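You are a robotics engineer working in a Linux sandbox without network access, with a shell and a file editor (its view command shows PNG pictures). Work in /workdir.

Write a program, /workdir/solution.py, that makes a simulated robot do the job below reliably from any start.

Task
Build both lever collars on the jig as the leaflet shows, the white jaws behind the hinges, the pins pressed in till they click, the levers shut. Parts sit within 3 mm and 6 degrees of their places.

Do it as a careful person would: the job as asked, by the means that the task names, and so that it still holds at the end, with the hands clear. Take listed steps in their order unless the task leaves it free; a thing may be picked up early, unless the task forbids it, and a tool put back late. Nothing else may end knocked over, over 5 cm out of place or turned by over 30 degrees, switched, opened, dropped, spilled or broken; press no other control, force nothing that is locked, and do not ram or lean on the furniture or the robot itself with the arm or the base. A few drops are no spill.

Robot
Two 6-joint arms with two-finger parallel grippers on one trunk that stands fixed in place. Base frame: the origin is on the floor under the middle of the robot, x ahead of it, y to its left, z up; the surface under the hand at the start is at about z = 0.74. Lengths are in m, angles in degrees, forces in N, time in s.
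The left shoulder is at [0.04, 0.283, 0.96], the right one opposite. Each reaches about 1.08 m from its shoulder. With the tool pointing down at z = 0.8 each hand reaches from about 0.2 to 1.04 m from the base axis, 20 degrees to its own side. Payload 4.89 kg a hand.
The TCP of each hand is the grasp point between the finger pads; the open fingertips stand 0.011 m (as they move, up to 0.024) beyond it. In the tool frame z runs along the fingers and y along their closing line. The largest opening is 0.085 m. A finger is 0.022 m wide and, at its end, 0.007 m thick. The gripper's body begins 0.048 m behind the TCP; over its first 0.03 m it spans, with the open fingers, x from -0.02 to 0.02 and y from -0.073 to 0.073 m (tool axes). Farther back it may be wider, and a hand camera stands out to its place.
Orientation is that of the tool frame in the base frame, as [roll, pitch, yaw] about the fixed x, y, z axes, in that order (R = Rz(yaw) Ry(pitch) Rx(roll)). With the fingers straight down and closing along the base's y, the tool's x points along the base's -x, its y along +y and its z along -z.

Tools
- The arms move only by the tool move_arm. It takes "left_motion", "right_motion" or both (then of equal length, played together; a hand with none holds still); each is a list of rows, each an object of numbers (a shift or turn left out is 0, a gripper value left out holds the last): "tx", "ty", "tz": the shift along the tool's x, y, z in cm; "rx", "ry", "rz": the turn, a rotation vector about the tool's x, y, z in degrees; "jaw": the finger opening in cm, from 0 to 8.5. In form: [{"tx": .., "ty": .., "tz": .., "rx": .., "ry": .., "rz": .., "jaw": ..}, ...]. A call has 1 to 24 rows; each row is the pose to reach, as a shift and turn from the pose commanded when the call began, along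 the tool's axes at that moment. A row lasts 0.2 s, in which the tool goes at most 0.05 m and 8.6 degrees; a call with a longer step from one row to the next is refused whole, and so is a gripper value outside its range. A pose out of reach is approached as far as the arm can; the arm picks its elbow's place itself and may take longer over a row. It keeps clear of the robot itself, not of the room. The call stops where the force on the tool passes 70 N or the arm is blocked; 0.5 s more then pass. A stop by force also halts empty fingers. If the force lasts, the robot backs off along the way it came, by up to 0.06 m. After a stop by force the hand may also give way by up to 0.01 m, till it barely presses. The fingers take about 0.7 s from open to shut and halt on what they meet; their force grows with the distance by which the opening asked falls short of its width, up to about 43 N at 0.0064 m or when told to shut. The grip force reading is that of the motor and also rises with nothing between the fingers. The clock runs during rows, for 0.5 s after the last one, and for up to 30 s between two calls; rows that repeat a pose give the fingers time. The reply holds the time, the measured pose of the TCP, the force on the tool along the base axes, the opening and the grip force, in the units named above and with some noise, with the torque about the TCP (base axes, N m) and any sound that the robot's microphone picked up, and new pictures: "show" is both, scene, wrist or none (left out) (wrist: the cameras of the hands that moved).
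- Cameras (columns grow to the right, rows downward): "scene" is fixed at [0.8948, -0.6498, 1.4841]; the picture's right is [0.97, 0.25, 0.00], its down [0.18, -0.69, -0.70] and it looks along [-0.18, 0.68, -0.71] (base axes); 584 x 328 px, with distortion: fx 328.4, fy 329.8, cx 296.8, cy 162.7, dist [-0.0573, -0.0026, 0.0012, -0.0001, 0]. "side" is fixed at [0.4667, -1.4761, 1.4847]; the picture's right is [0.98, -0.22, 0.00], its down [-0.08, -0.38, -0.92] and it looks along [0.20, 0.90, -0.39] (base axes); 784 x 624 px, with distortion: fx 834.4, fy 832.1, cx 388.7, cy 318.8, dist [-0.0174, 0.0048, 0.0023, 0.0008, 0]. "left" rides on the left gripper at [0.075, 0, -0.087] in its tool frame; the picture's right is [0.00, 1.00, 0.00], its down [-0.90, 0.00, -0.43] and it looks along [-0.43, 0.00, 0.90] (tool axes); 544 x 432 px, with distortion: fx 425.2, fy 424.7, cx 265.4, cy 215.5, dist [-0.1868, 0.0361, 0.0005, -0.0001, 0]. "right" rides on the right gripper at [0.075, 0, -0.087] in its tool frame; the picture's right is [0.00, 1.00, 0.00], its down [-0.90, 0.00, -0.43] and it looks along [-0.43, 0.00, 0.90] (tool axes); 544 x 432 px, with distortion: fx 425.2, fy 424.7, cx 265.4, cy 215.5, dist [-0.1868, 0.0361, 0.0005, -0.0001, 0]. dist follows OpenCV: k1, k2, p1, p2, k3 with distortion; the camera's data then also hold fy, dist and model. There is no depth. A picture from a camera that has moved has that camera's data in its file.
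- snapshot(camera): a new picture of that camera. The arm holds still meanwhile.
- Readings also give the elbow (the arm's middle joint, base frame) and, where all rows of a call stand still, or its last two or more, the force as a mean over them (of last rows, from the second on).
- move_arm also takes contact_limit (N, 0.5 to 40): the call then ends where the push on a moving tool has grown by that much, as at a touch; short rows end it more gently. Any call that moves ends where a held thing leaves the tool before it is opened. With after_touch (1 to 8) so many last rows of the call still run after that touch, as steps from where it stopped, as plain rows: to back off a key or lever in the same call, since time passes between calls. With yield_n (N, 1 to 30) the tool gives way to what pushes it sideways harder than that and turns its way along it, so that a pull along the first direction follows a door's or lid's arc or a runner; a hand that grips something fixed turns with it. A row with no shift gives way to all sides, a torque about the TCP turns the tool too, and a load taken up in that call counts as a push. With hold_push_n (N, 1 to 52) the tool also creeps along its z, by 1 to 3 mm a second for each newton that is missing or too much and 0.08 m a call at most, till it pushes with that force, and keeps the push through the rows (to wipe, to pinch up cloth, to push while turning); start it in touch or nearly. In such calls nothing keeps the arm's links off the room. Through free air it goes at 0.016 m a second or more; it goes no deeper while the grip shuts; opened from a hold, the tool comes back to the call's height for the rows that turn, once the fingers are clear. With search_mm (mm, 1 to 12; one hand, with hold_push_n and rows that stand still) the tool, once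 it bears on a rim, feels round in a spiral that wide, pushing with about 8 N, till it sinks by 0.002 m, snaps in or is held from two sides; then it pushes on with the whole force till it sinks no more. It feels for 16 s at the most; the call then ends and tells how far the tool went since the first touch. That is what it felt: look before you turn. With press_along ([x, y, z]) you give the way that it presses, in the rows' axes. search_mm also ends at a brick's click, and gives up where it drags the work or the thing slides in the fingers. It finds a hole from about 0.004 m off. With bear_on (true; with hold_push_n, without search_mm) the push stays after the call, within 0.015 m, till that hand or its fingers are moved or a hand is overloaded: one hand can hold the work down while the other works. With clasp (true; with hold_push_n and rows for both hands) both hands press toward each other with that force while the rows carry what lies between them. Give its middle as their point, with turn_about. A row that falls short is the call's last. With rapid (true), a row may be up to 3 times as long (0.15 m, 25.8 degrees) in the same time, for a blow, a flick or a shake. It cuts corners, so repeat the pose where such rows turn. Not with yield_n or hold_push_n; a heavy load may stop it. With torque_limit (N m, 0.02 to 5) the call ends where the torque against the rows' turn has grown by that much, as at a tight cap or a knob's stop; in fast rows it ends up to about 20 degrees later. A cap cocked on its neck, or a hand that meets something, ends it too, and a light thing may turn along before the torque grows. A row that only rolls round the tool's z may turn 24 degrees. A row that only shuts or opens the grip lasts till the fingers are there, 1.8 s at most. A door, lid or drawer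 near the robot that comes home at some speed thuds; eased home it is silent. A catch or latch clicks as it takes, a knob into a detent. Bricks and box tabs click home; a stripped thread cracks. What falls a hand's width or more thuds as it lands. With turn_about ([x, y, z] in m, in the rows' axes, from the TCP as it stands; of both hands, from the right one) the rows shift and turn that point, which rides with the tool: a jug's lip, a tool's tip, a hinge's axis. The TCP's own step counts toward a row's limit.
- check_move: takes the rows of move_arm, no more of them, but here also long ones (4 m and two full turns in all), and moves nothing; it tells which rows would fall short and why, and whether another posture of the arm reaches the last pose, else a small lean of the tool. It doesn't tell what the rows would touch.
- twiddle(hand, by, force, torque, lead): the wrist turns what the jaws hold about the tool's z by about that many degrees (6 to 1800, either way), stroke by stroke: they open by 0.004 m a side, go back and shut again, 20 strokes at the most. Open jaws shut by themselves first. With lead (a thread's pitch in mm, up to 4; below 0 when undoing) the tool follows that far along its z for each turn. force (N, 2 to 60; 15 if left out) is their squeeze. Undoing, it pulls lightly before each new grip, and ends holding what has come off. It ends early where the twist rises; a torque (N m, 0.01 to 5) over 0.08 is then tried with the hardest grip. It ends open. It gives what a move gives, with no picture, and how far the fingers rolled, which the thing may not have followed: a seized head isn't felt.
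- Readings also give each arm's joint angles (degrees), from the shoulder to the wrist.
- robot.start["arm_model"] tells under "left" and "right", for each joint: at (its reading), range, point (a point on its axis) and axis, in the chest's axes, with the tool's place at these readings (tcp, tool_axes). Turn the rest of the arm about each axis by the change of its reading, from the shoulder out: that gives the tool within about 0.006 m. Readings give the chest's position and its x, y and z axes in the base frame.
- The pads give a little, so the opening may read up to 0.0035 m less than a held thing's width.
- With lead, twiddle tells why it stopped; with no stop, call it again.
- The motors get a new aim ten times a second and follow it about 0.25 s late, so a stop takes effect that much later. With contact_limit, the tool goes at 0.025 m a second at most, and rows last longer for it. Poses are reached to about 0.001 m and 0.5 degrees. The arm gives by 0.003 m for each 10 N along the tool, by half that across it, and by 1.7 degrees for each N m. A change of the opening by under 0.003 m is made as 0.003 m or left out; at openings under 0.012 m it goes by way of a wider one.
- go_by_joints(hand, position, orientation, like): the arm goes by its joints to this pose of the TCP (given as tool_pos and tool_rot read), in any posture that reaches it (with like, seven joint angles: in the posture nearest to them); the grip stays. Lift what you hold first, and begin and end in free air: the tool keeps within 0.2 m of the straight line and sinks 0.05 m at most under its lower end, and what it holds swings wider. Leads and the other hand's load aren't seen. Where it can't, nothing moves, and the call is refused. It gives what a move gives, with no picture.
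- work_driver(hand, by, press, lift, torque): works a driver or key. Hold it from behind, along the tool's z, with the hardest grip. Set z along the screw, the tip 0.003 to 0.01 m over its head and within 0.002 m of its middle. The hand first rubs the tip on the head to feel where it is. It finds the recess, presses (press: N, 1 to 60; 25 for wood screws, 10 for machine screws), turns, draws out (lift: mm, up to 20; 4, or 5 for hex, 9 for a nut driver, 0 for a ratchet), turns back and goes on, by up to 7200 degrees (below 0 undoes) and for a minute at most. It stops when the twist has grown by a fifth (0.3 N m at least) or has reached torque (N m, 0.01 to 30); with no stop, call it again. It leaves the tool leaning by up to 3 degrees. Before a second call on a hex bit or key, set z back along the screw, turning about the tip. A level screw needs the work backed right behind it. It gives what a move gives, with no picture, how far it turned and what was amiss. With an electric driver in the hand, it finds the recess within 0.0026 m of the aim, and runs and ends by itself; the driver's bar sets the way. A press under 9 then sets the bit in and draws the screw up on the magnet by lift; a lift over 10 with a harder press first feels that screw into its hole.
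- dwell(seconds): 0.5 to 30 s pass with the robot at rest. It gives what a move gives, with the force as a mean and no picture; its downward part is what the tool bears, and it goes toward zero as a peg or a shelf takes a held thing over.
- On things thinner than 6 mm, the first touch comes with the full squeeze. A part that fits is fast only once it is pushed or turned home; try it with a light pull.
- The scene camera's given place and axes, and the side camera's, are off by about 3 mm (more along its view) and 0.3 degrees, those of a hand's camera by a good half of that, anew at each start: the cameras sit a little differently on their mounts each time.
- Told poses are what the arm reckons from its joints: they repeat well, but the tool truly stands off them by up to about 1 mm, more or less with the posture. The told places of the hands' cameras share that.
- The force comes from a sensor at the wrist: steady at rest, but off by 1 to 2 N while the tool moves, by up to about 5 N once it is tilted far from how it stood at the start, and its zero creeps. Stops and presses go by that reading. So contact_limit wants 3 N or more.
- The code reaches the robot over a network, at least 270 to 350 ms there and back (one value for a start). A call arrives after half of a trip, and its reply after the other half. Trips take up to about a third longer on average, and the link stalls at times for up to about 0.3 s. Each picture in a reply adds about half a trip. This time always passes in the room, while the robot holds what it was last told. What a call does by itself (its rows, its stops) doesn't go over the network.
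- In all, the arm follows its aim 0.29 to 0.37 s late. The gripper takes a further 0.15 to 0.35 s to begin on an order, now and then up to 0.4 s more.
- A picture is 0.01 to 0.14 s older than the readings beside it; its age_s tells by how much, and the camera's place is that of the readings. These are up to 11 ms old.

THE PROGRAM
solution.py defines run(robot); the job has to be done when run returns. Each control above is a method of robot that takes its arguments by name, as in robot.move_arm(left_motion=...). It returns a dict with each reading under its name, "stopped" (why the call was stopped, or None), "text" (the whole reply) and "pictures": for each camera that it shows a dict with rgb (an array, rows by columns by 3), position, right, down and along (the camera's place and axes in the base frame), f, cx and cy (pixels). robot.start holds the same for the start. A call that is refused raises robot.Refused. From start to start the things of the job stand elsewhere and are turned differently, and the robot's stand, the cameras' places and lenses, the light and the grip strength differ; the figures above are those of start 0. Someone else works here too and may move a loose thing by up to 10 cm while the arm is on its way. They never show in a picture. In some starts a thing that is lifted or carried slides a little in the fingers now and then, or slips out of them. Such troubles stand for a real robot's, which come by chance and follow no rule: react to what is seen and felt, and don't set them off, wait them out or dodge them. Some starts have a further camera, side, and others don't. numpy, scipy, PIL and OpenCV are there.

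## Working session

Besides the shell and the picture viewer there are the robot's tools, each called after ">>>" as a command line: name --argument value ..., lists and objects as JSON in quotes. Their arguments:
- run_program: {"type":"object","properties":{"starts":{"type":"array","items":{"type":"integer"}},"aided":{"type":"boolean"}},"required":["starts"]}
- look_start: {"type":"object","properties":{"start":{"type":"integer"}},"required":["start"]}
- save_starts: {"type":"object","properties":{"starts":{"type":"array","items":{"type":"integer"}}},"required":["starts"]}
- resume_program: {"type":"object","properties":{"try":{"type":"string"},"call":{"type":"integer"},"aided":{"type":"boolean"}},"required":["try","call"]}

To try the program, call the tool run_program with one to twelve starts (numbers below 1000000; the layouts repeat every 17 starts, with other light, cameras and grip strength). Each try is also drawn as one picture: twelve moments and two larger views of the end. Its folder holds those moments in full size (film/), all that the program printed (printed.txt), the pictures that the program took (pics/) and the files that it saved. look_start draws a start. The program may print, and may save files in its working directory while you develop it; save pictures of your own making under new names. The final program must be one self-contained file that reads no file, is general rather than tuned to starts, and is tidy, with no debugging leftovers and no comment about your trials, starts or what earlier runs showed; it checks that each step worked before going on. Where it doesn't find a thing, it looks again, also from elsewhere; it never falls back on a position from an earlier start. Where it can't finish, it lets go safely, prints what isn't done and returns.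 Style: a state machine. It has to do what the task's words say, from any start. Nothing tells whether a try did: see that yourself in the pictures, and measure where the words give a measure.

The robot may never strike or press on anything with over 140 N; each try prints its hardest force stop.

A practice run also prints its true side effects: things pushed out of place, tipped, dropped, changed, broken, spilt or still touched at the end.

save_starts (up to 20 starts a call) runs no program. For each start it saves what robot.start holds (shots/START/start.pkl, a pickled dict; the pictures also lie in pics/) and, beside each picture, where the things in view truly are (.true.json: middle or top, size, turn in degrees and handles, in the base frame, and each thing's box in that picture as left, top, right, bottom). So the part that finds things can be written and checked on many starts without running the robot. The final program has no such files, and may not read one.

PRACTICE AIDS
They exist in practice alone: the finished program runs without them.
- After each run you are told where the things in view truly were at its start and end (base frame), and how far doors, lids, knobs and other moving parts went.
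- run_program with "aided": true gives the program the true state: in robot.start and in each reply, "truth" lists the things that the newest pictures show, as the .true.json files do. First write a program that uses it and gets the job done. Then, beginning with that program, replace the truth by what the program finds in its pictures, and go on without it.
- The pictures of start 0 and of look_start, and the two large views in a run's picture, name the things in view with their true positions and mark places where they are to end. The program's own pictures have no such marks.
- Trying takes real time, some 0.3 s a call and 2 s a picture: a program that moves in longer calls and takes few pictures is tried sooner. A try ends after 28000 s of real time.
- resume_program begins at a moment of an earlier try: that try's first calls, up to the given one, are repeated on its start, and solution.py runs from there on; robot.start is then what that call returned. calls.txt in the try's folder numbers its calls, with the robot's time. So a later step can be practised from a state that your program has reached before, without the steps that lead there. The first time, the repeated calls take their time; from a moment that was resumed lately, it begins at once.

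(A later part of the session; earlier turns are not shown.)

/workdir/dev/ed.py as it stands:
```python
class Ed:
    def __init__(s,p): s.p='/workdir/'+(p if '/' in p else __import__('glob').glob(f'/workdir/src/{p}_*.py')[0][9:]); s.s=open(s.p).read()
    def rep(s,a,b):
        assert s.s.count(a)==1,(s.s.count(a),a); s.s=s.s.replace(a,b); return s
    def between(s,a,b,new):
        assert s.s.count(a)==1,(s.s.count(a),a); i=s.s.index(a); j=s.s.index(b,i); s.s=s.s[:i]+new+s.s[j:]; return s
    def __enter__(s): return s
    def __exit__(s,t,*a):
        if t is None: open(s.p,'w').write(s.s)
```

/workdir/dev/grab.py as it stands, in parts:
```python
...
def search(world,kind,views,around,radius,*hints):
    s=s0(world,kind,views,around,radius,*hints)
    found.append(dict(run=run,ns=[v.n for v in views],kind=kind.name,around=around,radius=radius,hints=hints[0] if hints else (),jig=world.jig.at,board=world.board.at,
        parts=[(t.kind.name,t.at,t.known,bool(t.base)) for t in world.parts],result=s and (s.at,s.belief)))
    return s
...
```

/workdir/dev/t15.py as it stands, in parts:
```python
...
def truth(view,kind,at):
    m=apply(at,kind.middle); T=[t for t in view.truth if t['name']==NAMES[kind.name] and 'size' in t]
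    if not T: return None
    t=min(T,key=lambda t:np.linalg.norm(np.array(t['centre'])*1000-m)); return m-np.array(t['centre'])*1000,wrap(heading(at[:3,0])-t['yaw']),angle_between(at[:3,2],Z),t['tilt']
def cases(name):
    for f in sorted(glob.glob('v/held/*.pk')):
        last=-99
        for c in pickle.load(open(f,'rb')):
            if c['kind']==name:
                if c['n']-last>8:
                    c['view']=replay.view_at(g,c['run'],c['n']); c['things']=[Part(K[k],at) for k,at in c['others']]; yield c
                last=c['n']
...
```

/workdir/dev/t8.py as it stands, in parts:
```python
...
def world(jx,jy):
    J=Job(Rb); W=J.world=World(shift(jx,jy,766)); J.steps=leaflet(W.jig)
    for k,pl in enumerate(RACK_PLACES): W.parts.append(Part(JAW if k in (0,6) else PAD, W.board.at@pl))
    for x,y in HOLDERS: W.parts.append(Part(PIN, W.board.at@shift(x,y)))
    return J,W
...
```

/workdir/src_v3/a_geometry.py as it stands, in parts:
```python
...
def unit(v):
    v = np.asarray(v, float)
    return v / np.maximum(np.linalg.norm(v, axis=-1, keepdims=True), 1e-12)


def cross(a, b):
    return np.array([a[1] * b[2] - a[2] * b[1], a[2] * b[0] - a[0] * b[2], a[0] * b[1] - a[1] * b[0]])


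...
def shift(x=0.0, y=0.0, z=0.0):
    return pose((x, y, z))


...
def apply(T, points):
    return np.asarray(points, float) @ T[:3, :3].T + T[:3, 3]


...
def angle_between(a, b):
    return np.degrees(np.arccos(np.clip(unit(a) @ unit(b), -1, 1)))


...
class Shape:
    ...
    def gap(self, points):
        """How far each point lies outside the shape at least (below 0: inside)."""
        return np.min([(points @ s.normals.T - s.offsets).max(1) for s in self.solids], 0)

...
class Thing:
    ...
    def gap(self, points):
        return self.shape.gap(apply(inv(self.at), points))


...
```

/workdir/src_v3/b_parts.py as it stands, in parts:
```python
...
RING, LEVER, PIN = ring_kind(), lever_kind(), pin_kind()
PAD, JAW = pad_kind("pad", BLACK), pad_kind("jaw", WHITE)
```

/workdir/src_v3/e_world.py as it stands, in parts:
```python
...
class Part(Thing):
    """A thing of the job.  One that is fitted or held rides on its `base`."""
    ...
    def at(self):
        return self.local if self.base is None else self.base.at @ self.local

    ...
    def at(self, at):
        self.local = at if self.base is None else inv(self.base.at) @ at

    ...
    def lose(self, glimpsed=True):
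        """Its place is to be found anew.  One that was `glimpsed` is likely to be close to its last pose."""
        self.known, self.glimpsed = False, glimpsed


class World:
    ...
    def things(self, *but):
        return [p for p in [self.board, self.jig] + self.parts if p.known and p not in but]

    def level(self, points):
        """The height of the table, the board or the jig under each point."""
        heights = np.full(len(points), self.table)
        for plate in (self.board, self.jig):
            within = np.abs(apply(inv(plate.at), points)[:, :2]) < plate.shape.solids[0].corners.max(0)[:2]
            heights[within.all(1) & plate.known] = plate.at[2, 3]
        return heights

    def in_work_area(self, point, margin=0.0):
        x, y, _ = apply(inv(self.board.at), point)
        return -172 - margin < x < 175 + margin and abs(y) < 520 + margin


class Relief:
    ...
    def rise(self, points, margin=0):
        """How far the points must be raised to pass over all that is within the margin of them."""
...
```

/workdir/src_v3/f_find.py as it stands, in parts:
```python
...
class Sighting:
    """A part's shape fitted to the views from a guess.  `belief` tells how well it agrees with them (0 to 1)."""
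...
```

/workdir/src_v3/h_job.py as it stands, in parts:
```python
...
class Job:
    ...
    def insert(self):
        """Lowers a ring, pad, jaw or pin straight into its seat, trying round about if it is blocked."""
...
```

```bash
cd /workdir
python3 - <<'EOF'
import sys
sys.path.insert(0,'/workdir/dev')
from ed import Ed
with Ed('h') as e:
    e.rep('''        for kind, count, home in ((RING, 2, (0, 290)), (LEVER, 2, (0, 290)), (JAW, 2, (-56, -245)), (PAD, 6, (-56, -245)),
                                  (PIN, 2, (50, -235))):
            for _ in range(count - sum(part.kind is kind for part in world.parts)):
                part = Part(kind, world.board.at @ shift(*home), known=False)
                world.parts.append(part)
                sighting = search(world, kind, views[self.left], part.middle, 250) if home[1] > 0 else None
                if sighting:
                    part.at, part.known = sighting.at, sighting.belief > 0.5 and sighting.at[2, 2] > 0.999
                    part.glimpsed = True
        return self.locate
''','''        unsure = []
        for kind, count, home in ((RING, 2, (0, 290)), (LEVER, 2, (0, 290)), (JAW, 2, (-56, -245)), (PAD, 6, (-56, -245)),
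                                  (PIN, 2, (50, -235))):
            for _ in range(count - sum(part.kind is kind for part in world.parts)):
                part = Part(kind, world.board.at @ shift(*home), known=False)
                world.parts.append(part)
                sighting = search(world, kind, views[self.left], part.middle, 250) if home[1] > 0 else None
                if sighting:
                    part.at, part.known = sighting.at, True
                    unsure += [part] * (sighting.belief < 0.5 or sighting.at[2, 2] < 0.999)
        for part in unsure:
            part.lose()
        return self.locate
''')
    e.rep("        if proud > 2:\n","        if touched and proud > 2:\n")
with Ed('f') as e:
    e.rep('''    """Whether a part could be at this pose: borne by something, and inside of nothing."""
    points = apply(at, kind.skin)
    return (world.in_work_area(points.mean(0)) and relief.rise(points, 2) > -5 and points[:, 2].min() > world.table - 4
            and all(np.mean(thing.gap(points) < -2.5) < 0.03 for thing in world.things()))
''','''    """Whether a further part could be at this pose: borne by something, inside of nothing, and not a known one."""
    points = apply(at, kind.skin)
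    return (world.in_work_area(points.mean(0)) and relief.rise(points, 2) > -5 and points[:, 2].min() > world.table - 4
            and all(np.mean(thing.gap(points) < -2.5) < 0.03 for thing in world.things())
            and all(np.mean(thing.gap(points) < 1.5) < 0.45 for thing in world.things() if thing.kind is kind))
''')
EOF
grep -n "def gap" -A14 src/*.py | head -50; cat dev/t15.py; cat dev/grab.py; ps aux | grep grab.py | head
```

```text
src/a_geometry.py:170:    def gap(self, points):
src/a_geometry.py-171-        """How far each point lies outside the shape at least (below 0: inside)."""
src/a_geometry.py-172-        return np.min([(points @ s.normals.T - s.offsets).max(1) for s in self.solids], 0)
src/a_geometry.py-173-
src/a_geometry.py-174-    def skin(self, spacing):
src/a_geometry.py-175-        """Points on all edges and faces, about that far apart."""
src/a_geometry.py-176-        points = []
src/a_geometry.py-177-        for s in self.solids:
src/a_geometry.py-178-            n = len(s.corners) // 2
src/a_geometry.py-179-            for t in np.linspace(0, 1, int(np.linalg.norm(s.corners[n] - s.corners[0]) / spacing) + 2):
src/a_geometry.py-180-                loop = s.corners[:n] * (1 - t) + s.corners[n:] * t
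src/a_geometry.py-181-                for a, b in zip(loop, np.roll(loop, -1, 0)):
src/a_geometry.py-182-                    points.append(np.linspace(a, b, int(np.linalg.norm(b - a) / spacing) + 1, endpoint=False))
src/a_geometry.py-183-        return np.concatenate(points)
src/a_geometry.py-184-
--
src/a_geometry.py:196:    def gap(self, points):
src/a_geometry.py-197-        return self.shape.gap(apply(inv(self.at), points))
src/a_geometry.py-198-
src/a_geometry.py-199-
src/a_geometry.py-200-def cast(things, origin, rays):
src/a_geometry.py-201-    """The first hits of rays among several things: distance, stuff, normal, index of the thing."""
src/a_geometry.py-202-    depth, stuff = np.full(len(rays), np.inf), np.zeros(len(rays), int)
src/a_geometry.py-203-    normal, which = np.zeros((len(rays), 3)), np.full(len(rays), -1)
src/a_geometry.py-204-    for k, thing in enumerate(things):
src/a_geometry.py-205-        d, s, n = thing.cast(origin, rays)
src/a_geometry.py-206-        nearer = d < depth
src/a_geometry.py-207-        depth[nearer], stuff[nearer], normal[nearer], which[nearer] = d[nearer], s[nearer], n[nearer], k
src/a_geometry.py-208-    return depth, stuff, normal, which
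src/a_geometry.py-209-
"""in-hand fit experiments"""
import sys; sys.path.insert(0,'dev')
from lib import *
import replay
g=load(*SRC); globals().update(g)
np.set_printoptions(precision=1,suppress=True,linewidth=200)
K={k.name:k for k in (RING,LEVER,PIN,PAD,JAW,JIG,BOARD)}
NAMES=dict(ring="collar ring", lever="cam lever", pad="rubber pad", jaw="clamp jaw", pin="hinge pin")
def truth(view,kind,at):
    m=apply(at,kind.middle); T=[t for t in view.truth if t['name']==NAMES[kind.name] and 'size' in t]
    if not T: return None
    t=min(T,key=lambda t:np.linalg.norm(np.array(t['centre'])*1000-m)); return m-np.array(t['centre'])*1000,wrap(heading(at[:3,0])-t['yaw']),angle_between(at[:3,2],Z),t['tilt']
def cases(name):
    for f in sorted(glob.glob('v/held/*.pk')):
        last=-99
        for c in pickle.load(open(f,'rb')):
            if c['kind']==name:
                if c['n']-last>8:
                    c['view']=replay.view_at(g,c['run'],c['n']); c['things']=[Part(K[k],at) for k,at in c['others']]; yield c
                last=c['n']
if __name__=='__main__':
  for c in cases('lever'):
    if c['grip']: continue
    closing=c['tool'][:3,1]; level=unit(cross(closing,Z)); axes=np.c_[level,cross(Z,level),Z]
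    t=truth(c['view'],LEVER,c['at']); print(c['run'],c['n'],'prior err',t[0]@axes,'true tilt',t[3])
    for spread in ((2.5,0.3,0.8,0.2,2.5,1),(2.5,0.3,0.3,0.2,2.5,1),):
      for start in (0,):
        s=Sighting(LEVER,c['at'],[c['view']],c['things'],spread,reaches=(14,9,6,3,2),axes=axes); t=truth(c['view'],LEVER,s.at)
        print(f'      b{s.belief:.2f} v{s.fit.v} err{t[0]@axes} yaw {t[1]:.1f} tilt {t[2]:.1f} doubt {s.fit.doubt[4]:.1f}')
"""grab.py run : replays a run with its own solution and pickles the state at each refresh_held"""
import sys, os; os.environ['OMP_NUM_THREADS']=os.environ['OPENBLAS_NUM_THREADS']='1'
sys.path.insert(0,'dev')
import replay, pickle, cv2; cv2.setNumThreads(1)
run=sys.argv[1]; D=replay.rundir(run); os.makedirs(f'v/replay/{run}',exist_ok=True)
g={'_OUT':f'v/replay/{run}'}; exec(compile(open(D+'/solution.py').read(),'s','exec'),g)
out=[]; J=g['Job']; f=J.refresh_held
def rh(self,view):
    p=self.held
    out.append(dict(run=run,n=g['_N'][0],kind=p.kind.name,at=p.at,tool=self.hand.tool,picked=self.picked_at,grip=p.kind.grips.index(self.leg.grip),via=self.leg.via is not None,seat=self.step.seat,
        others=[(t.kind.name,t.at) for t in self.world.things(p)]))
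    return f(self,view)
J.refresh_held=rh
H=g['Hand']; v0=H.view
def view(self,p):
    v=v0(self,p); v.n=g['_N'][0]; return v
H.view=view
s0=g['search']; found=[]
def search(world,kind,views,around,radius,*hints):
    s=s0(world,kind,views,around,radius,*hints)
    found.append(dict(run=run,ns=[v.n for v in views],kind=kind.name,around=around,radius=radius,hints=hints[0] if hints else (),jig=world.jig.at,board=world.board.at,
        parts=[(t.kind.name,t.at,t.known,bool(t.base)) for t in world.parts],result=s and (s.at,s.belief)))
    return s
g['search']=search
try: J(replay.Robot(D,10**6)).run()
except BaseException as e: print(run,repr(e)[:80])
pickle.dump(out,open(f'v/held/{run}.pk','wb')); pickle.dump(found,open(f'v/held/{run}.search','wb')); print(run,len(out),len(found))
agent     9349  0.0  0.0   3660  2420 ?        S    23:42   0:00 xargs -P2 -I{} python dev/grab.py 019_start{}
agent     9468  0.0  0.0   4320  2644 ?        S    23:44   0:00 grep grab.py
```

```bash
cd /workdir && sed -i 's/np.mean(thing.gap(points) < 1.5) < 0.45/np.mean(thing.gap(points) < 1.5) < 0.6/' src/f_find.py && cat src/c_vision.py | sed -n 95,230p && cat dev/lib.py | head -60 && grep -n "PIN" src/b_parts.py
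```

```text
        return mask


def ramp(value, zero, one):
    return np.clip((value - zero) / (one - zero), 0, 1).astype(np.float32)


def sample(image, pixels):
    flat = np.asarray(pixels, np.float32).reshape(-1, pixels.shape[-2], 2)
    values = cv2.remap(image, flat[..., 0], flat[..., 1], cv2.INTER_CUBIC, borderMode=cv2.BORDER_REPLICATE)
    return values.reshape(pixels.shape[:-1] + image.shape[2:])


def lightness(rgb):
    return np.log(rgb.mean(-1) + 12)


TINTS = {
    ORANGE: lambda c: 2.0 * (c[..., 0] - np.maximum(c[..., 1], c[..., 2])) / (c[..., 0] + 15),
    BLUE: lambda c: 2.0 * (c[..., 2] - c[..., 0]) / (c[..., 2] + 15),
    WOOD: lambda c: 2.0 * (c[..., 0] - c[..., 2]) / (c[..., 0] + 15),
    BLACK: lambda c: -lightness(c),
    FINGER: lambda c: -lightness(c),
}


class Edges:
    """Points on those edges of one thing that a view should show."""

    def __init__(self, view, camera, thing, others, spacing=4.0):
        shape, eye = thing.shape, camera[:3, 3]
        facing = np.einsum("efk,ek->ef", shape.faces, apply(inv(thing.at), eye) - shape.ends.mean(1)) > 0
        shown = np.flatnonzero(np.where(shape.smooth, facing[:, 0] != facing[:, 1], facing.any(1)))
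        tips = view.project(apply(thing.at, shape.ends[shown]), camera)
        share = np.minimum(np.linalg.norm(tips[:, 1] - tips[:, 0], axis=1) / spacing, 80)
        count = np.diff(np.floor(np.r_[0, np.cumsum(share)] + 0.5)).astype(int)
        self.edge = np.repeat(shown, count)
        self.part = (np.arange(count.sum()) - np.repeat(np.cumsum(count) - count, count) + 0.5) / np.repeat(count, count)
        points = self.points(thing)
        pixels = view.project(points, camera)
        along = unit(shape.ends[self.edge, 1] - shape.ends[self.edge, 0]) @ thing.at[:3, :3].T
        along = unit(view.project(points + 0.1 * along, camera) - pixels)
        across = along[:, ::-1] * (1, -1)
        distance = np.linalg.norm(points - eye, axis=1)
        rays = np.r_[unit(points - eye), view.rays(pixels - 0.7 * across, camera), view.rays(pixels + 0.7 * across, camera)]
        depth, stuff, normal, which = (a.reshape((3, len(points)) + a.shape[1:])
                                       for a in cast([thing] + list(others), eye, rays))
        with np.errstate(invalid="ignore"):
            step = ~(np.abs(depth[1] - depth[2]) < 2.5 + distance / 100)
        crease = (np.sum(normal[1] * normal[2], 1) < 0.9) | (stuff[1] != stuff[2])
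        flip = np.where(which[1] == which[2], depth[2] < depth[1], which[2] == 0)
        across[flip] *= -1
        own, beyond = np.where(flip, stuff[2], stuff[1]), np.where(flip, stuff[1], stuff[2])
        outline = (which[1] == 0) != (which[2] == 0)
        veiled = ((which[1:] > 0) & (depth[1:] < distance - 1)).any(0)
        keep = (view.inside(pixels, 4) & ((points - eye) @ camera[:3, 2] > 20) & (depth[0] > distance - 0.15) & ~veiled
                & (which[1:] == 0).any(0) & (step | crease | outline | shape.drawn[self.edge])
                & ~((own == beyond) & np.isin(own, FEATURELESS) & ~shape.drawn[self.edge]))
        self.edge, self.part, self.pixels, self.across = self.edge[keep], self.part[keep], pixels[keep], across[keep]
        self.own, self.beyond, self.outline = own[keep], beyond[keep], outline[keep]

    def points(self, thing):
        a, b = thing.shape.ends[self.edge, 0], thing.shape.ends[self.edge, 1]
        return apply(thing.at, a + (b - a) * self.part[:, None])

    def measure(self, view, reach):
        """Looks across each point for the edge in the picture: sets `found` (pixels) and `trust` (0 to 1)."""
        self.found, self.trust = self.pixels.copy(), np.zeros(len(self.pixels))
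        if not len(self.pixels):
            return
        steps = np.arange(-reach - 1.5, reach + 1.6, 0.5)
        lines = self.pixels[:, None] + steps[:, None] * self.across[:, None]
        along = self.across[:, None, ::-1] * (1, -1)
        colour = sum(sample(view.rgb, lines + k * along) for k in (-1.2, 0, 1.2)) / 3
        slope = ndimage.gaussian_filter1d(colour, 1.3, axis=1, order=1, mode="nearest") * 2
        strength = np.sqrt(np.mean(slope ** 2, -1))
        merit = strength / (colour.mean(-1) + 30) * 8
        right_way = np.zeros_like(merit)
        for stuff in TINTS:
            for sign, here, there in ((-1, self.own, self.beyond), (1, self.beyond, self.own)):
                rows = (here == stuff) & (there != stuff)
                if rows.any():
                    tint = sum(sample(view.tint(stuff), lines[rows] + k * along[rows]) for k in (-1.2, 1.2)) / 2
                    change = sign * ndimage.gaussian_filter1d(tint, 2.0, axis=1, order=1, mode="nearest") * 2
                    right_way[rows] = np.maximum(right_way[rows], np.clip(change / 0.05, 0.02, 1.0))
        merit *= np.where(right_way > 0, right_way, 1.0)
        peak = np.zeros_like(strength, bool)
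        peak[:, 3:-3] = (strength[:, 3:-3] >= strength[:, 2:-4]) & (strength[:, 3:-3] > strength[:, 4:-2])
        score = peak * np.tanh(merit / 1.5) * np.exp(-0.5 * (steps / (0.8 * reach)) ** 2)
        rows, best = np.arange(len(score)), np.clip(score.argmax(1), 1, len(steps) - 2)
        before, top, after = (strength[rows, best + k] for k in (-1, 0, 1))
        offset = steps[best] + 0.25 * np.clip((before - after) / np.minimum(before - 2 * top + after, -1e-6), -1, 1)
        self.found = self.pixels + offset[:, None] * self.across
        self.trust = peak[rows, best] * np.clip((merit[rows, best] - 0.08) / 0.35, 0, 1) * np.clip(top / 2.5 - 0.3, 0, 1)


class Fit:
    """Finds the numbers v for which scenes(v) best explains the edges in the pictures.

    scenes(v) lists (view, camera pose, things to fit, other things that may hide them).
    `spread` is how far each number is expected to lie from 0.
    """

    def __init__(self, scenes, spread, reaches=(6, 4, 2.5, 2), start=None, spacing=4.0):
        spread = np.asarray(spread, float)
        self.v = np.zeros(len(spread)) if start is None else np.array(start, float)
        self.scenes, self.doubt = scenes, spread
        for reach in reaches:
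            self.edges = []
            for k, (view, camera, things, others) in enumerate(scenes(self.v)):
                for n, thing in enumerate(things):
                    edges = Edges(view, camera, thing, things[:n] + things[n + 1:] + list(others), spacing)
                    edges.measure(view, reach)
                    self.edges.append((k, n, edges))
            self.trust = np.concatenate([e.trust for _, _, e in self.edges])
            self.outline = np.concatenate([e.outline for _, _, e in self.edges])
            self.misses = self._misses(self.v)
            slopes = np.array([(self._misses(self.v + d) - self.misses) / 0.01 for d in 0.01 * np.eye(len(spread))]).T
            move = np.zeros(len(spread))
            for width in np.geomspace(reach, max(0.2 * reach, 0.5), 8):
                left = self.misses + slopes @ move
                weight = self.trust / (1 + (left / width) ** 2) ** 2 / 0.6 ** 2
                self.information = slopes.T @ (slopes * weight[:, None]) + np.diag(spread ** -2.0)
                move -= np.linalg.solve(self.information, slopes.T @ (weight * left) + (self.v + move) / spread ** 2)
            self.v = self.v + move
            self.misses = self._misses(self.v)
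        self.doubt = np.sqrt(np.diag(np.linalg.inv(self.information)))
        self.agree = self.trust * np.exp(-0.5 * (self.misses / 0.8) ** 2)
        self.count = len(self.agree)
        self.score = float(self.agree.sum() / max(self.count, 15))

    def _misses(self, v):
        scenes = self.scenes(v)
        return np.concatenate([np.sum((scenes[k][0].project(e.points(scenes[k][2][n]), scenes[k][1]) - e.found) * e.across, 1)
                               for k, n, e in self.edges])

import pickle, glob, sys, json, time
import cv2, numpy as np
def load(*mods):
    g = {}
    for m in mods:
        exec(compile(open(m).read(), m, 'exec'), g)
    return g
def draw(fit, k, sc=2, crop=True, gamma=0.7, pad=25):
    view = fit.scenes(fit.v)[k][0]
    im = cv2.resize((255 * (view.rgb[..., ::-1] / 255) ** gamma).astype('u1'), None, fx=sc, fy=sc, interpolation=cv2.INTER_CUBIC)
    i = 0; allp = []
    S = fit.scenes(fit.v)
    for kk, n, e in fit.edges:
        a = fit.agree[i:i + len(e.pixels)]; i += len(e.pixels)
        if kk != k or not len(a): continue
        uv = view.project(e.points(S[k][2][n]), S[k][1]); allp.append(uv)
        for p, q, t in zip(uv, a, e.trust):
            c = (0, 255, 0) if q > 0.4 else (0, 0, 255) if t > 0.4 else (255, 128, 0)
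            cv2.circle(im, tuple(np.round(((p + .5) * sc - .5) * 16).astype(int)), 14, c, -1, cv2.LINE_AA, 4)
    if crop and allp:
        p = np.concatenate(allp); a = np.maximum(p.min(0) - pad, 0).astype(int) * sc; b = (p.max(0) + pad).astype(int) * sc
        im = im[a[1]:b[1], a[0]:b[0]]
    return im
def sheet(out, ims, cols):
    h = max(i.shape[0] for i in ims); w = max(i.shape[1] for i in ims)
    ims = [cv2.copyMakeBorder(i, 0, h - i.shape[0], 0, w - i.shape[1], 0) for i in ims]
    while len(ims) % cols: ims.append(ims[0] * 0)
    cv2.imwrite(out, np.vstack([np.hstack(ims[i:i + cols]) for i in range(0, len(ims), cols)]))
SRC = sorted(glob.glob('src/[a-z]_*.py'))
def tags(run):
    out = []
    for l in open(f'{run}/log.txt'):
        w = l.split()
        if len(w) > 2 and w[0].startswith('['):
            out.append((int(w[0][1:-1]), w[1], w[2], w[3:]))
    return out
def getview(g, run, n, name=None, mount=None):
    pics, R = pickle.load(open(f'{run}/c{n:03d}.pk', 'rb'))
    name = name or list(pics)[0]
    class Rb: start = R
    h = g['Hand'](g['Link'](Rb), name)
    if mount is not None: h.mount = mount
    v = h.view(pics[name]); v.truth = R.get('truth', []); v.n = n
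    return v
RUNS = ['runs/011_start7'] + sorted(glob.glob('runs/012_*'))
def alltruth(run):
    out = {}
    for f in sorted(glob.glob(f'{run}/c*.pk')):
        for t in pickle.load(open(f, 'rb'))[1].get('truth', []):
            if 'size' in t: out[(t['name'], tuple(np.round(t['centre'], 2)))] = t
    return list(out.values())
def jigxy(run):
    return np.array([t for t in alltruth(run) if t['name'] == 'collar jig'][0]['centre'][:2]) * 1000
11:PIN_LENGTH, HEAD_HEIGHT, HOLDER_HEIGHT = 44.0, 8.5, 29.5
42:def pin_shape(radius=2.55, head=5.9, point=1.4, taper=2.0, neck=PIN_LENGTH - HEAD_HEIGHT, top=PIN_LENGTH):
244:    down, centre = (0.995, 0, -0.1), shift(z=PIN_LENGTH / 2)
250:RING, LEVER, PIN = ring_kind(), lever_kind(), pin_kind()
```

```bash
cd /workdir && sed -n 42,52p src/b_parts.py; sed -n 236,251p src/b_parts.py; cat src/d_arm.py; sed -n 1,94p src/c_vision.py
```

```text
def pin_shape(radius=2.55, head=5.9, point=1.4, taper=2.0, neck=PIN_LENGTH - HEAD_HEIGHT, top=PIN_LENGTH):
    return Shape([cylinder(STEEL, point, 0, taper, radius), cylinder(STEEL, radius, taper, neck),
                  cylinder(STEEL, head, neck, top)])


def jig_shape(boss=24.6, top=RIB_HEIGHT - 0.5, face=-0.9, x=62.5, y=120.0):
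    rib = [(52.2, 16.6), (52.2, 23.4), (27.1, 45.8), (18.7, 37.3), (38.9, 16.6)]
    return Shape([Solid(BLUE, rectangle(-x, x, -y, y), -JIG_THICKNESS, face)]
                 + [Solid(STEEL, foot, face, top, place=place) for place in BOSSES for foot in (octagon(boss), rib)])




def pin_kind():
    shape = pin_shape()
    grips = [Grip(shape, spread_over((0, -6, 36), (0, 6, 43.5), (1, 2, 6)), -Y,
                  (0, 10, 20, 30, 38, 46, 54, 62, 84), (9,), (0, -3, 3, -6, 6, -9, 9), slack=8, exact=True),
             Grip(shape, spread_over((0, -2.8, 3), (0, 2.8, 33), (1, 2, 11)), -Y,
                  (70, 84, 98, 112), (6,), range(-20, 21, 4), slack=8)]
    down, centre = (0.995, 0, -0.1), shift(z=PIN_LENGTH / 2)
    return Kind("pin", shape, [down, Z], grips, alike=[turn(Z, a) for a in range(15, 360, 15)],
                rivals=[centre @ turn(down, 180) @ inv(centre)], likely=1)


JIG, BOARD = Kind("jig", jig_shape()), Kind("board", board_shape())
RING, LEVER, PIN = ring_kind(), lever_kind(), pin_kind()
PAD, JAW = pad_kind("pad", BLACK), pad_kind("jaw", WHITE)

# ----------------------------------------------------------------------------
# The arms.
# ----------------------------------------------------------------------------

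DOWN = np.diag([-1.0, 1.0, -1.0, 1.0])
CAMERA = shift(75, 0, -87) @ turn(Y, -25.5) @ turn(Z, 90)    # a hand camera in its tool's frame


def upright(at, yaw=0.0):
    """The tool pose with the fingers straight down; at yaw 0 the camera is on the robot's side."""
    return pose(at) @ turn(Z, yaw) @ DOWN


def lean_and_yaw(T):
    """A tool's orientation as a lean (rotation vector) that follows a yaw of the upright tool."""
    lean = unit(np.cross(-Z, T[:3, 2])) * angle_between(-Z, T[:3, 2])
    return lean, heading((nudge(np.r_[0, 0, 0, -lean]) @ T @ DOWN)[:3, 0])


class Trouble(Exception):
    """A step did not go as planned."""


class Link:
    """The line to the robot; keeps the latest readings."""

    def __init__(self, robot):
        self.robot, self.readings = robot, dict(robot.start)

    def call(self, control, **arguments):
        reply = getattr(self.robot, control)(**arguments)
        self.readings.update(reply)
        return reply


class Posture:
    """How an arm stands with its tool at a pose, or at each of many."""

    def __init__(self, hand, T):
        along = T[..., :3, 2]
        wrist = T[..., :3, 3] - 242 * along
        x, y, _ = np.moveaxis(wrist - hand.shoulder, -1, 0)
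        azimuth = np.arctan2(y, x) - np.arcsin(hand.offset / np.maximum(np.hypot(x, y), 200))
        across = np.stack([-np.sin(azimuth), np.cos(azimuth), 0 * azimuth], -1)
        link = unit(np.cross(along, across))
        knuckle = wrist - 100 * link
        self.joints = np.stack([wrist, knuckle, knuckle - hand.offset * across], -2)
        self.roll = np.degrees(np.arctan2(-np.sum(T[..., :3, 1] * link, -1), -np.sum(T[..., :3, 0] * link, -1)))
        stretch = np.linalg.norm(self.joints[..., 2, :] - hand.shoulder, axis=-1)
        bend = np.degrees(np.arccos(np.minimum(np.abs(np.sum(along * across, -1)), 1)))
        beyond = np.maximum(-hand.side * wrist[..., 1], -hand.side * T[..., 1, 3])
        possible = (330 < stretch) & (stretch < 809) & (np.abs(self.roll) < 168) & (bend > 14) & (beyond < 300)
        effort = (np.maximum(stretch - 775, 0) / 15 + np.maximum(np.abs(self.roll) - 140, 0) / 20
                  + np.maximum(35 - bend, 0) / 15 + np.maximum(beyond - 120, 0) / 50)
        self.strain = np.where(possible, effort, np.inf)    # 0 in an easy posture, infinite beyond the arm's limits


class Hand:
    """One arm with its gripper and camera."""

    def __init__(self, link, name):
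        self.link, self.name, self.side = link, name, 1 if name == "left" else -1
        model = link.readings["arm_model"][name]
        points = 1000 * (np.array(model["point"]) + link.readings["chest position"])
        self.shoulder, self.offset = points[0], (points[-1] - points[0]) @ model["axis"][1]
        self.mount, self.parked = np.zeros(6), False
        self.aim, self.variance = self.tool, 1.0

    def _reading(self, key):
        return np.array(self.link.readings[f"{self.name}_{key}"], float)

    @property
    def tool(self):
        return pose(1000 * self._reading("tool_pos"),
                    Rotation.from_euler("xyz", self._reading("tool_rot"), degrees=True).as_matrix())

    at = tool    # what a held part rides on

    @property
    def force(self):
        return self._reading("ft_force")

    @property
    def opening(self):
        return 1000 * float(self._reading("grip_width"))

    def between(self, A, B, step=40.0, swing=7.5):
        """The poses on the way from A to B; the wrist never passes the end of its range."""
        (lean_a, yaw_a), (lean_b, yaw_b) = lean_and_yaw(A), lean_and_yaw(B)
        spin = wrap(yaw_b - yaw_a)
        spin += 360 * np.round((Posture(self, B).roll - Posture(self, A).roll - spin) / 360)
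        n = int(max(1, np.ceil(np.linalg.norm(B[:3, 3] - A[:3, 3]) / step),
                    np.ceil((abs(spin) + np.linalg.norm(lean_b - lean_a)) / swing)))
        return [nudge(np.r_[A[:3, 3] * (1 - t) + B[:3, 3] * t, lean_a * (1 - t) + lean_b * t])
                @ turn(Z, yaw_a + spin * t) @ DOWN for t in np.arange(1, n + 1) / n]

    def play(self, poses, jaw=None, **options):
        """One call through these poses.  Keeps track of the pose that the arm has been told to hold."""
        rows = [dict(zip(("tx", "ty", "tz", "rx", "ry", "rz"), map(float, difference(self.aim, T) / (10, 10, 10, 1, 1, 1))))
                for T in poses]
        if jaw is not None:
            rows = [dict(row, jaw=float(np.clip(jaw, 0, 85)) / 10) for row in rows]
        reply = self.link.call("move_arm", **{self.name + "_motion": rows}, **options)
        way, off = max(apart(self.aim, T)[0] for T in poses), difference(poses[-1], self.tool)
        if reply["stopped"] or np.abs(off).max() > 1.5:
            self.aim, self.variance = self.tool, 0.3
        elif way > 2:
            self.variance += (0.002 * way) ** 2 + 0.003
            gain = self.variance / (self.variance + 0.07)
            self.aim, self.variance = poses[-1] @ nudge(off * np.repeat((gain, 0.4), 3)), self.variance * (1 - gain)
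        else:
            self.aim = poses[-1]
        return reply

    def move(self, *goals, jaw=None, step=40.0, swing=7.5, **options):
        """Goes through the goals.  Tells why it was stopped, if it was."""
        path = []
        for start, goal in zip((self.aim,) + goals, goals):
            path += self.between(start, goal, step, swing)
        for leg in np.array_split(path, np.ceil(len(path) / 21)):
            stopped = self.play(self.between(self.aim, leg[0], 48, 8.3) + list(leg[1:]), jaw, **options)["stopped"]
            if stopped:
                return stopped
        return None

    def grip(self, width):
        self.play([self.aim], width)
        return self.opening

    def view(self, picture):
        """A picture of this hand's camera, placed by the tool's reading."""
        view = View(picture)
        view.tool = pose(self.tool[:3, 3], (view.at @ inv(CAMERA))[:3, :3])
        view.opening, view.at = self.opening, view.tool @ CAMERA @ nudge(self.mount)
        view.hiding = [Thing(box_shape(FINGER, gripper_boxes(view.opening)[:8]), view.tool)]
        return view

    def look(self, jaw=None):
        return self.view(self.play([self.aim], jaw, show="wrist")["pictures"][self.name])

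# ----------------------------------------------------------------------------
# Vision: the known shapes are fitted to the edges in the pictures.
# ----------------------------------------------------------------------------

class View:
    """One picture with its camera."""

    def __init__(self, picture):
        axes = np.array([picture["right"], picture["down"], picture["along"]], float).T
        self.at = pose(1000 * np.array(picture["position"], float), Rotation.from_matrix(axes).as_matrix())
        self.focal = np.array([picture["f"], picture.get("fy", picture["f"])], float)
        self.centre = np.array([picture["cx"], picture["cy"]], float)
        self.dist = np.array(picture.get("dist", np.zeros(5)), float)
        self.rgb = np.asarray(picture["rgb"], np.float32)
        self.size = np.array(self.rgb.shape[1::-1])
        self.tool, self.opening, self.hiding, self._tints = None, None, [], {}
        colours = self.rgb[::4, ::4].reshape(-1, 3)
        light = colours.mean(1)
        grey = ((np.ptp(colours, axis=1) < 0.25 * light) & (light > np.percentile(light, 30))
                & (2 * colours[:, 1] - colours[:, 0] - colours[:, 2] < 0.1 * light))
        white = np.median(colours[grey], 0) if grey.mean() > 0.02 else np.full(3, 160.0)
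        self.balanced = cv2.GaussianBlur(self.rgb, (0, 0), 0.8) / white * (white.mean() / np.clip(white.mean(), 120, 200))

    def _bend(self, p):
        k1, k2, p1, p2, k3 = self.dist
        x, y = p[..., 0], p[..., 1]
        r2 = np.minimum(x * x + y * y, 1.5)
        grow = 1 + r2 * (k1 + r2 * (k2 + r2 * k3))
        return np.stack([x * grow + 2 * p1 * x * y + p2 * (r2 + 2 * x * x),
                         y * grow + 2 * p2 * x * y + p1 * (r2 + 2 * y * y)], -1)

    def project(self, points, at=None):
        local = apply(inv(self.at if at is None else at), points)
        return self._bend(local[..., :2] / np.maximum(local[..., 2:], 1.0)) * self.focal + self.centre

    def rays(self, pixels, at=None):
        bent = (np.asarray(pixels, float) - self.centre) / self.focal
        p = bent.copy()
        for _ in range(10):
            p += bent - self._bend(p)
        return unit(np.concatenate([p, np.ones_like(p[..., :1])], -1)) @ (self.at if at is None else at)[:3, :3].T

    def on_level(self, pixels, z):
        """Where the pixels' rays meet the level z."""
        rays = self.rays(pixels)
        return self.at[:3, 3] + rays * ((z - self.at[2, 3]) / np.minimum(rays[..., 2:], -1e-3))

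    def inside(self, pixels, margin=2):
        return np.all((pixels >= margin) & (pixels <= self.size - 1 - margin), -1)

    def tint(self, stuff):
        """A picture that is high where the colour is that of the stuff and low on its surroundings."""
        if stuff not in self._tints:
            self._tints[stuff] = TINTS[stuff](cv2.GaussianBlur(self.rgb, (0, 0), 0.7)).astype(np.float32)
        return self._tints[stuff]

    def likeness(self, stuff):
        """A picture that is 1 where the colour could be that of the stuff and 0 where it can't."""
        red, green, blue = np.moveaxis(self.balanced, -1, 0)
        light, most = self.balanced.mean(-1), self.balanced.max(-1) + 0.1
        if stuff == ORANGE:
            return ramp((red - green) / most, 0.23, 0.33)
        if stuff == BLUE:
            return ramp((blue - red) / most, 0.2, 0.3) * ramp((blue - green) / most, 0.08, 0.16)
        tinge = np.abs(red - blue) / (most + 0.15 * (stuff == BLACK))
        plain = ramp(tinge, 0.3, 0.2) * ramp((green - (red + blue) / 2) / most, 0.09, 0.05)
        if stuff == BLACK:
            return plain * ramp(light, 0.5, 0.33)
        return plain * ramp(light, *((0.3, 0.45) if stuff == WHITE else (0.1, 0.2)))

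    def like(self, stuff, pixels):
        """How like the stuff these pixels look."""
        x, y = np.round(pixels).astype(int).T
        return self.likeness(stuff)[y, x]

    def cover(self, things, stuffs=None):
        """A picture that is 1 where these things' solids of these stuffs lie."""
        mask = np.zeros(self.rgb.shape[:2], np.uint8)
        for thing in things:
            for solid in thing.shape.solids:
                if stuffs is None or solid.stuff in stuffs:
                    points = apply(thing.at, np.r_[solid.corners, solid.corners[solid.edges].mean(1)])
                    if ((points - self.at[:3, 3]) @ self.at[:3, 2]).min() > 5:
                        hull = cv2.convexHull(np.round(self.project(points) * 4).astype(np.int32))
                        cv2.fillConvexPoly(mask, hull, 1, shift=2)
        return mask

    def wireframe(self, things):
        """A picture that is 1 on all edges of these things."""
        mask = np.zeros(self.rgb.shape[:2], np.uint8)
        for thing in things:
            lines = apply(thing.at, np.linspace(thing.shape.ends[:, 0], thing.shape.ends[:, 1], 12, axis=1))
            cv2.polylines(mask, list(np.round(self.project(lines)).astype(np.int32)), False, 1)
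```

```bash
cd /workdir && cat runs/019_start77/log.txt | cut -c1-220 | sed -n '/pin of ring 1/,/shutting/p' | head -90
```

```text
[312] ## step: pin of ring 1
[312] > plan t760
[312]   leg right cost 1.5 grip 0 part [ 813.7 -340.9  752.4] y-0.0 t0.0 lean 0 roll 34 via None cpu 0.4
[312] > approach t760
[316]     sight pin b0.83 e0.83 c1.00 n27 d[0.7 0.  0.  0. ] T:[-0.6 -0.9  0.5] yaw 90.0 tilt 0/0
[316] > pick t771
[321] > insert t781
[326]     feel True err [-10.7  -0.4  34.   -0.    0.1  -0.3] F[-1.2  0.   2.5]
[328]     sight jig b0.42 e0.42 c0.68 n238 d[-1.3 -0.  -0.7 -0.4] T:[-0.8  0.7  0.1] yaw 89.9 tilt 0/0
[328]     sight ring b0.70 e0.80 c0.94 n314 d[ 0.1 -1.2 -1.6 -0. ] T:[-0.5 -0.2 -0.2] yaw 0.0 tilt 0/0
[328]     sight pin* b0.53 e0.61 c0.93 n55 d[-0.1  0.4 -0.  -0. ] T:[-0.2  1.   1.4] yaw -60.3 tilt 0/1
[330]     feel True err [-0.4 -0.4 20.4 -0.1  0.1  0.1] F[-1.3  0.1  1.2]
[331] > check t804
[333]     sight jig b0.74 e0.74 c0.67 n251 d[ 0.  -0.3 -1.4 -0.1] T:[-0.8  0.4 -0.6] yaw 89.8 tilt 0/0
[333]     sight ring b0.77 e0.86 c0.94 n341 d[ 0.3  0.1 -1.8  0.1] T:[-0.1 -0.4 -0.4] yaw 0.1 tilt 0/0
[333]     sight pin b0.02 e0.14 c0.39 n23 d[  0.1  -0.8 -18.9  74.9] T:[  0.2   0.4 -18. ] yaw 15.1 tilt 1/1
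[333]     sight pin b0.05 e0.16 c0.57 n26 d[  0.1  -0.7 -13.1  74.9] T:[  0.1   0.5 -12.3] yaw 15.1 tilt 0/1
[333]     sight pin b0.42 e0.62 c0.83 n25 d[-0.1 -1.  -3.4 74.9] T:[-0.2 -0.1 -2.6] yaw 15.1 tilt 1/1
[333]     sight pin b0.48 e0.68 c0.84 n28 d[-0.1 -0.6 -0.9 74.9] T:[-0.4  0.5 -0.1] yaw 15.1 tilt 1/1
[333]     sight pin b0.50 e0.71 c0.83 n29 d[-0.3 -0.4  0.7 74.9] T:[-0.6  1.   1.6] yaw 15.1 tilt 1/1
[333]     sight pin b0.28 e0.36 c0.88 n34 d[-0.1 -0.7  9.2 74.9] T:[-0.3  0.5 10. ] yaw 15.1 tilt 0/1
[333]   measure pin of ring 1: True err [ 0.3 -0.3 21.1  0.4  0.4  0. ]
[333] > press t807
[336]     feel touched, short by [ 0.1  0.7 21.7] F[-1.3 -0.4  1.6]
[339] ## step: pin of ring 2
[339] > plan t821
[339]   leg right cost 21.6 grip 1 part [ 789.2 -247.2  754.4] y-9.9 t84.3 lean 0 roll -13 via [ 879.5 -211.3  754.9] y150.0 t84.3 cpu 1.5
[339] > approach t821
[342]     sight pin b0.59 e0.59 c1.00 n61 d[-0.3 -0.  -0.  -0.8] T:[-0.5 -0.3 -0.4] yaw 117.3 tilt 84/84
[342] > pick t828
[346] > set_down t838
[351]     sight pin* b0.52 e0.66 c0.89 n20 d[-0.1  0.4  0.  -0. ] T:[ 0.5 -0.1 -0.1] yaw 104.9 tilt 84/84
[353]     feel True err [-193.5   88.5  -13.8   41.5   73.3    0.6] F[-1.9  0.4  3.5]
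[357]     sight pin b0.70 e0.70 c1.00 n63 d[-0.1 -0.3  0.2  2.2] T:[ 0.3 -0.8  0.1] yaw 118.1 tilt 84/84
[357] > locate t860
[357] ## step: pin of ring 2
[357] > plan t860
[357]   leg right cost 7.0 grip 0 part [ 879.4 -211.4  754.9] y151.1 t84.3 lean 38 roll 144 via None cpu 0.1
[357] > approach t860
[359]     sight pin b0.37 e0.37 c1.00 n61 d[-0.2 -2.4 -0.  -5. ] T:[ 1.1 -1.6  0.1] yaw 113.1 tilt 84/84
[359] > pick t864
[363] > insert t874
[369]     feel True err [-10.2  -0.3  32.1  -0.1  -0.    0.1] F[-0.4  0.7  0.9]
[371]     sight jig b0.94 e0.94 c0.81 n195 d[ 0.3 -1.1 -1.6  0. ] T:[-0.4 -0.7 -0.9] yaw 89.8 tilt 0/0
[371]     sight ring b0.85 e0.89 c0.98 n384 d[ 0.1  0.2 -1.7  0.2] T:[-0.  -1.1 -0.4] yaw 0.3 tilt 0/0
[371]     sight pin* b0.34 e0.61 c0.75 n71 d[-2.4 -1.1 -0.   0. ] T:[-3.2 -2.6  1.3] yaw 167.2 tilt 1/1
[373]     feel True err [ 0.1  0.3 35.   0.1  0.1 -0.2] F[-1.1  0.8  0.5]
[375]     sight jig b0.95 e0.95 c0.82 n198 d[ 0.1 -0.2 -1.7  0. ] T:[-0.3 -0.9 -0.9] yaw 89.8 tilt 0/0
[375]     sight ring b0.82 e0.90 c0.96 n366 d[-0.   0.1 -1.8 -0.3] T:[ 0.1 -1.2 -0.4] yaw -0.0 tilt 0/0
[375]     sight pin* b0.31 e0.60 c0.72 n74 d[-0.3 -0.3  0.  -0. ] T:[-4.  -2.2  1.4] yaw 167.2 tilt 0/1
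[377]     feel True err [ 0.6  0.6 34.9  0.3 -0.2  0.2] F[-0.2  0.4  1.4]
[380]     feel True err [ 1.3 -0.2 35.  -0.2 -0.1  0.1] F[-0.5  0.8  0.8]
[383]     feel True err [-0.1  1.3 35.1 -0.1  0.3 -0. ] F[-0.3  1.   1. ]
[386]     feel True err [-1.8  0.2 35.  -0.1  0.1  0. ] F[-0.1  1.   0.3]
[389]     feel True err [-0.4 -1.  34.7  0.   0.1 -0. ] F[-1.   0.6 -0.2]
[391]     sight jig b0.96 e0.96 c0.82 n197 d[-0.1  0.1 -1.6 -0. ] T:[-0.4 -0.8 -0.9] yaw 89.8 tilt 0/0
[391]     sight ring b0.83 e0.91 c0.96 n363 d[ 0.1 -0.  -1.7  0.1] T:[ 0.1 -1.1 -0.3] yaw 0.0 tilt 0/0
[391]     sight pin* b0.22 e0.47 c0.68 n81 d[-3.  -1.7 -0.1  0. ] T:[-6.5 -3.8  1.2] yaw 166.9 tilt 0/1
[393]     feel True err [ 1.1  1.4 34.7 -0.2  0.4 -0. ] F[-0.1 -0.4 -0.4]
[396]     feel True err [-0.5  1.9 34.7  0.1 -0.2 -0.1] F[-0.9  1.1  0.4]
[399]     feel True err [-2.   0.1 34.9  0.  -0.2  0. ] F[-0.7  0.1  0.5]
[402]     feel True err [-1.8 -1.9 34.7  0.1  0.4 -0. ] F[-0.8  0.5  1.7]
[405]     feel True err [ 0.2 -2.2 34.9  0.  -0.2  0. ] F[0.  0.8 1.3]
[408]     feel True err [ 2.6 -1.1 34.8 -0.   0.  -0. ] F[-0.9  0.5  1.5]
[409] ## trouble: the pin doesn't go in
[409] > recover t950
[409] > set_down t950
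[414]     sight pin* b0.40 e0.55 c0.85 n77 d[ 1.6 -0.5  0.   0. ] T:[ 0.8 -0.8  2.8] yaw 115.3 tilt 84/83
[416]     feel True err [-192.6   89.4  -10.8   44.    72.    -2.5] F[-1.1 -2.3  2.6]
[420]     sight pin b0.32 e0.32 c1.00 n64 d[-0.5 -3.  -2.8 -3.9] T:[ 0.6 -1.4  0.1] yaw 112.4 tilt 84/84
[420] > locate t973
[426]   search pin at [ 861.6 -202.4  757.1] cpu 1.7 b0.52 [ 879.1 -213.4  754.5] y145.9 t84.3 T:[-0.1 -0.2 -0.3] yaw 116.9 tilt 84/84
[426] ## step: ring 2
[426] > check_again t990
[430]     sight jig b0.71 e0.71 c0.60 n441 d[-0.  -0.3 -1.6  0.2] T:[-0.4 -1.  -0.9] yaw 90.0 tilt 0/0
[430]     sight ring b0.77 e0.83 c0.96 n669 d[ 0.1  0.7 -1.8  0.1] T:[ 0.3 -0.7 -0.4] yaw 0.3 tilt 0/0
[430]   measure ring 2: True err [-0.2 -0.2  0.   0.   0.  -0.7]
[430] ## step: lever of ring 2
[430] > check_again t1003
[434]     sight jig b0.63 e0.63 c0.73 n397 d[ 1.5 -0.4 -3.5 -0.2] T:[ 1.1 -1.4 -2.7] yaw 89.8 tilt 0/0
[434]     sight ring b0.80 e0.85 c0.97 n717 d[-1.2  0.5 -1.8  0.2] T:[ 0.4 -0.7 -0.4] yaw 0.3 tilt 0/0
[434]     sight lever b0.62 e0.76 c0.90 n234 d[ 0.1 -0.2 -1.  -0.2] T:[ 0.  -0.6  0. ] yaw -0.3 tilt 0/0
[434]   measure lever of ring 2: True err [  0.    0.2   0.    0.    0.  -12.6]
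[434] ## step: pin of ring 2
[434] > plan t1012
[434]   leg right cost 7.3 grip 0 part [ 879.1 -213.4  754.5] y145.9 t84.3 lean 38 roll 138 via None cpu 0.1
[434] > approach t1012
[438]     sight pin b0.37 e0.37 c1.00 n62 d[-0.3 -2.7 -0.  -4.7] T:[ 0.7 -1.4 -0.3] yaw 112.2 tilt 84/84
[438] > pick t1024
[442] > insert t1034
```

```bash
cd /workdir && cat > dev/t17.py <<'EOF'
"""pin in-hand fit experiments"""
import sys; sys.path.insert(0,'dev')
from t15 import *
if __name__=='__main__':
  ims=[]
  for c in cases('pin'):
    if abs(c['at'][2,2])<0.9: continue
    lean=angle_between(c['tool'][:3,2],-Z)
    closing=c['tool'][:3,1]; level=unit(cross(closing,Z)); axes=np.c_[level,cross(Z,level),Z]
    if level@c['tool'][:3,2]<0: axes=axes*(-1,-1,1)
    t=truth(c['view'],PIN,c['at'])
    if t is None: continue
    turned=np.linalg.norm(cross(c['tool'][2,:3],c['picked'][2,:3]))
    s=f"{c['run']} {c['n']} lean {lean:.0f} tu {turned:.1f} prior {t[0]@axes} tilt {t[3]}"
    for spread in ((0.5+turned,0.3,0.1,0.2,0.3+turned,0.3),(0.7,0.3,2,0.2,0.5,0.3)):
        f=Sighting(PIN,c['at'],[c['view']],c['things'],spread,reaches=(6,3,2),axes=axes); t=truth(c['view'],PIN,f.at)
        s+=f' | b{f.belief:.2f} {t[0]@axes} t{t[2]:.1f}'
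    print(s)
EOF
sleep 420; cat v/held/log; ls v/held | grep 019
```

```text
both collars are built
019_start77 21 8
019_start79 Done('diverged at 379')
019_start79 14 9
both collars are built
019_start72 16 8
both collars are built
019_start75 17 17
019_start72.pk
019_start72.search
019_start75.pk
019_start75.search
019_start77.pk
019_start77.search
019_start79.pk
019_start79.search
```

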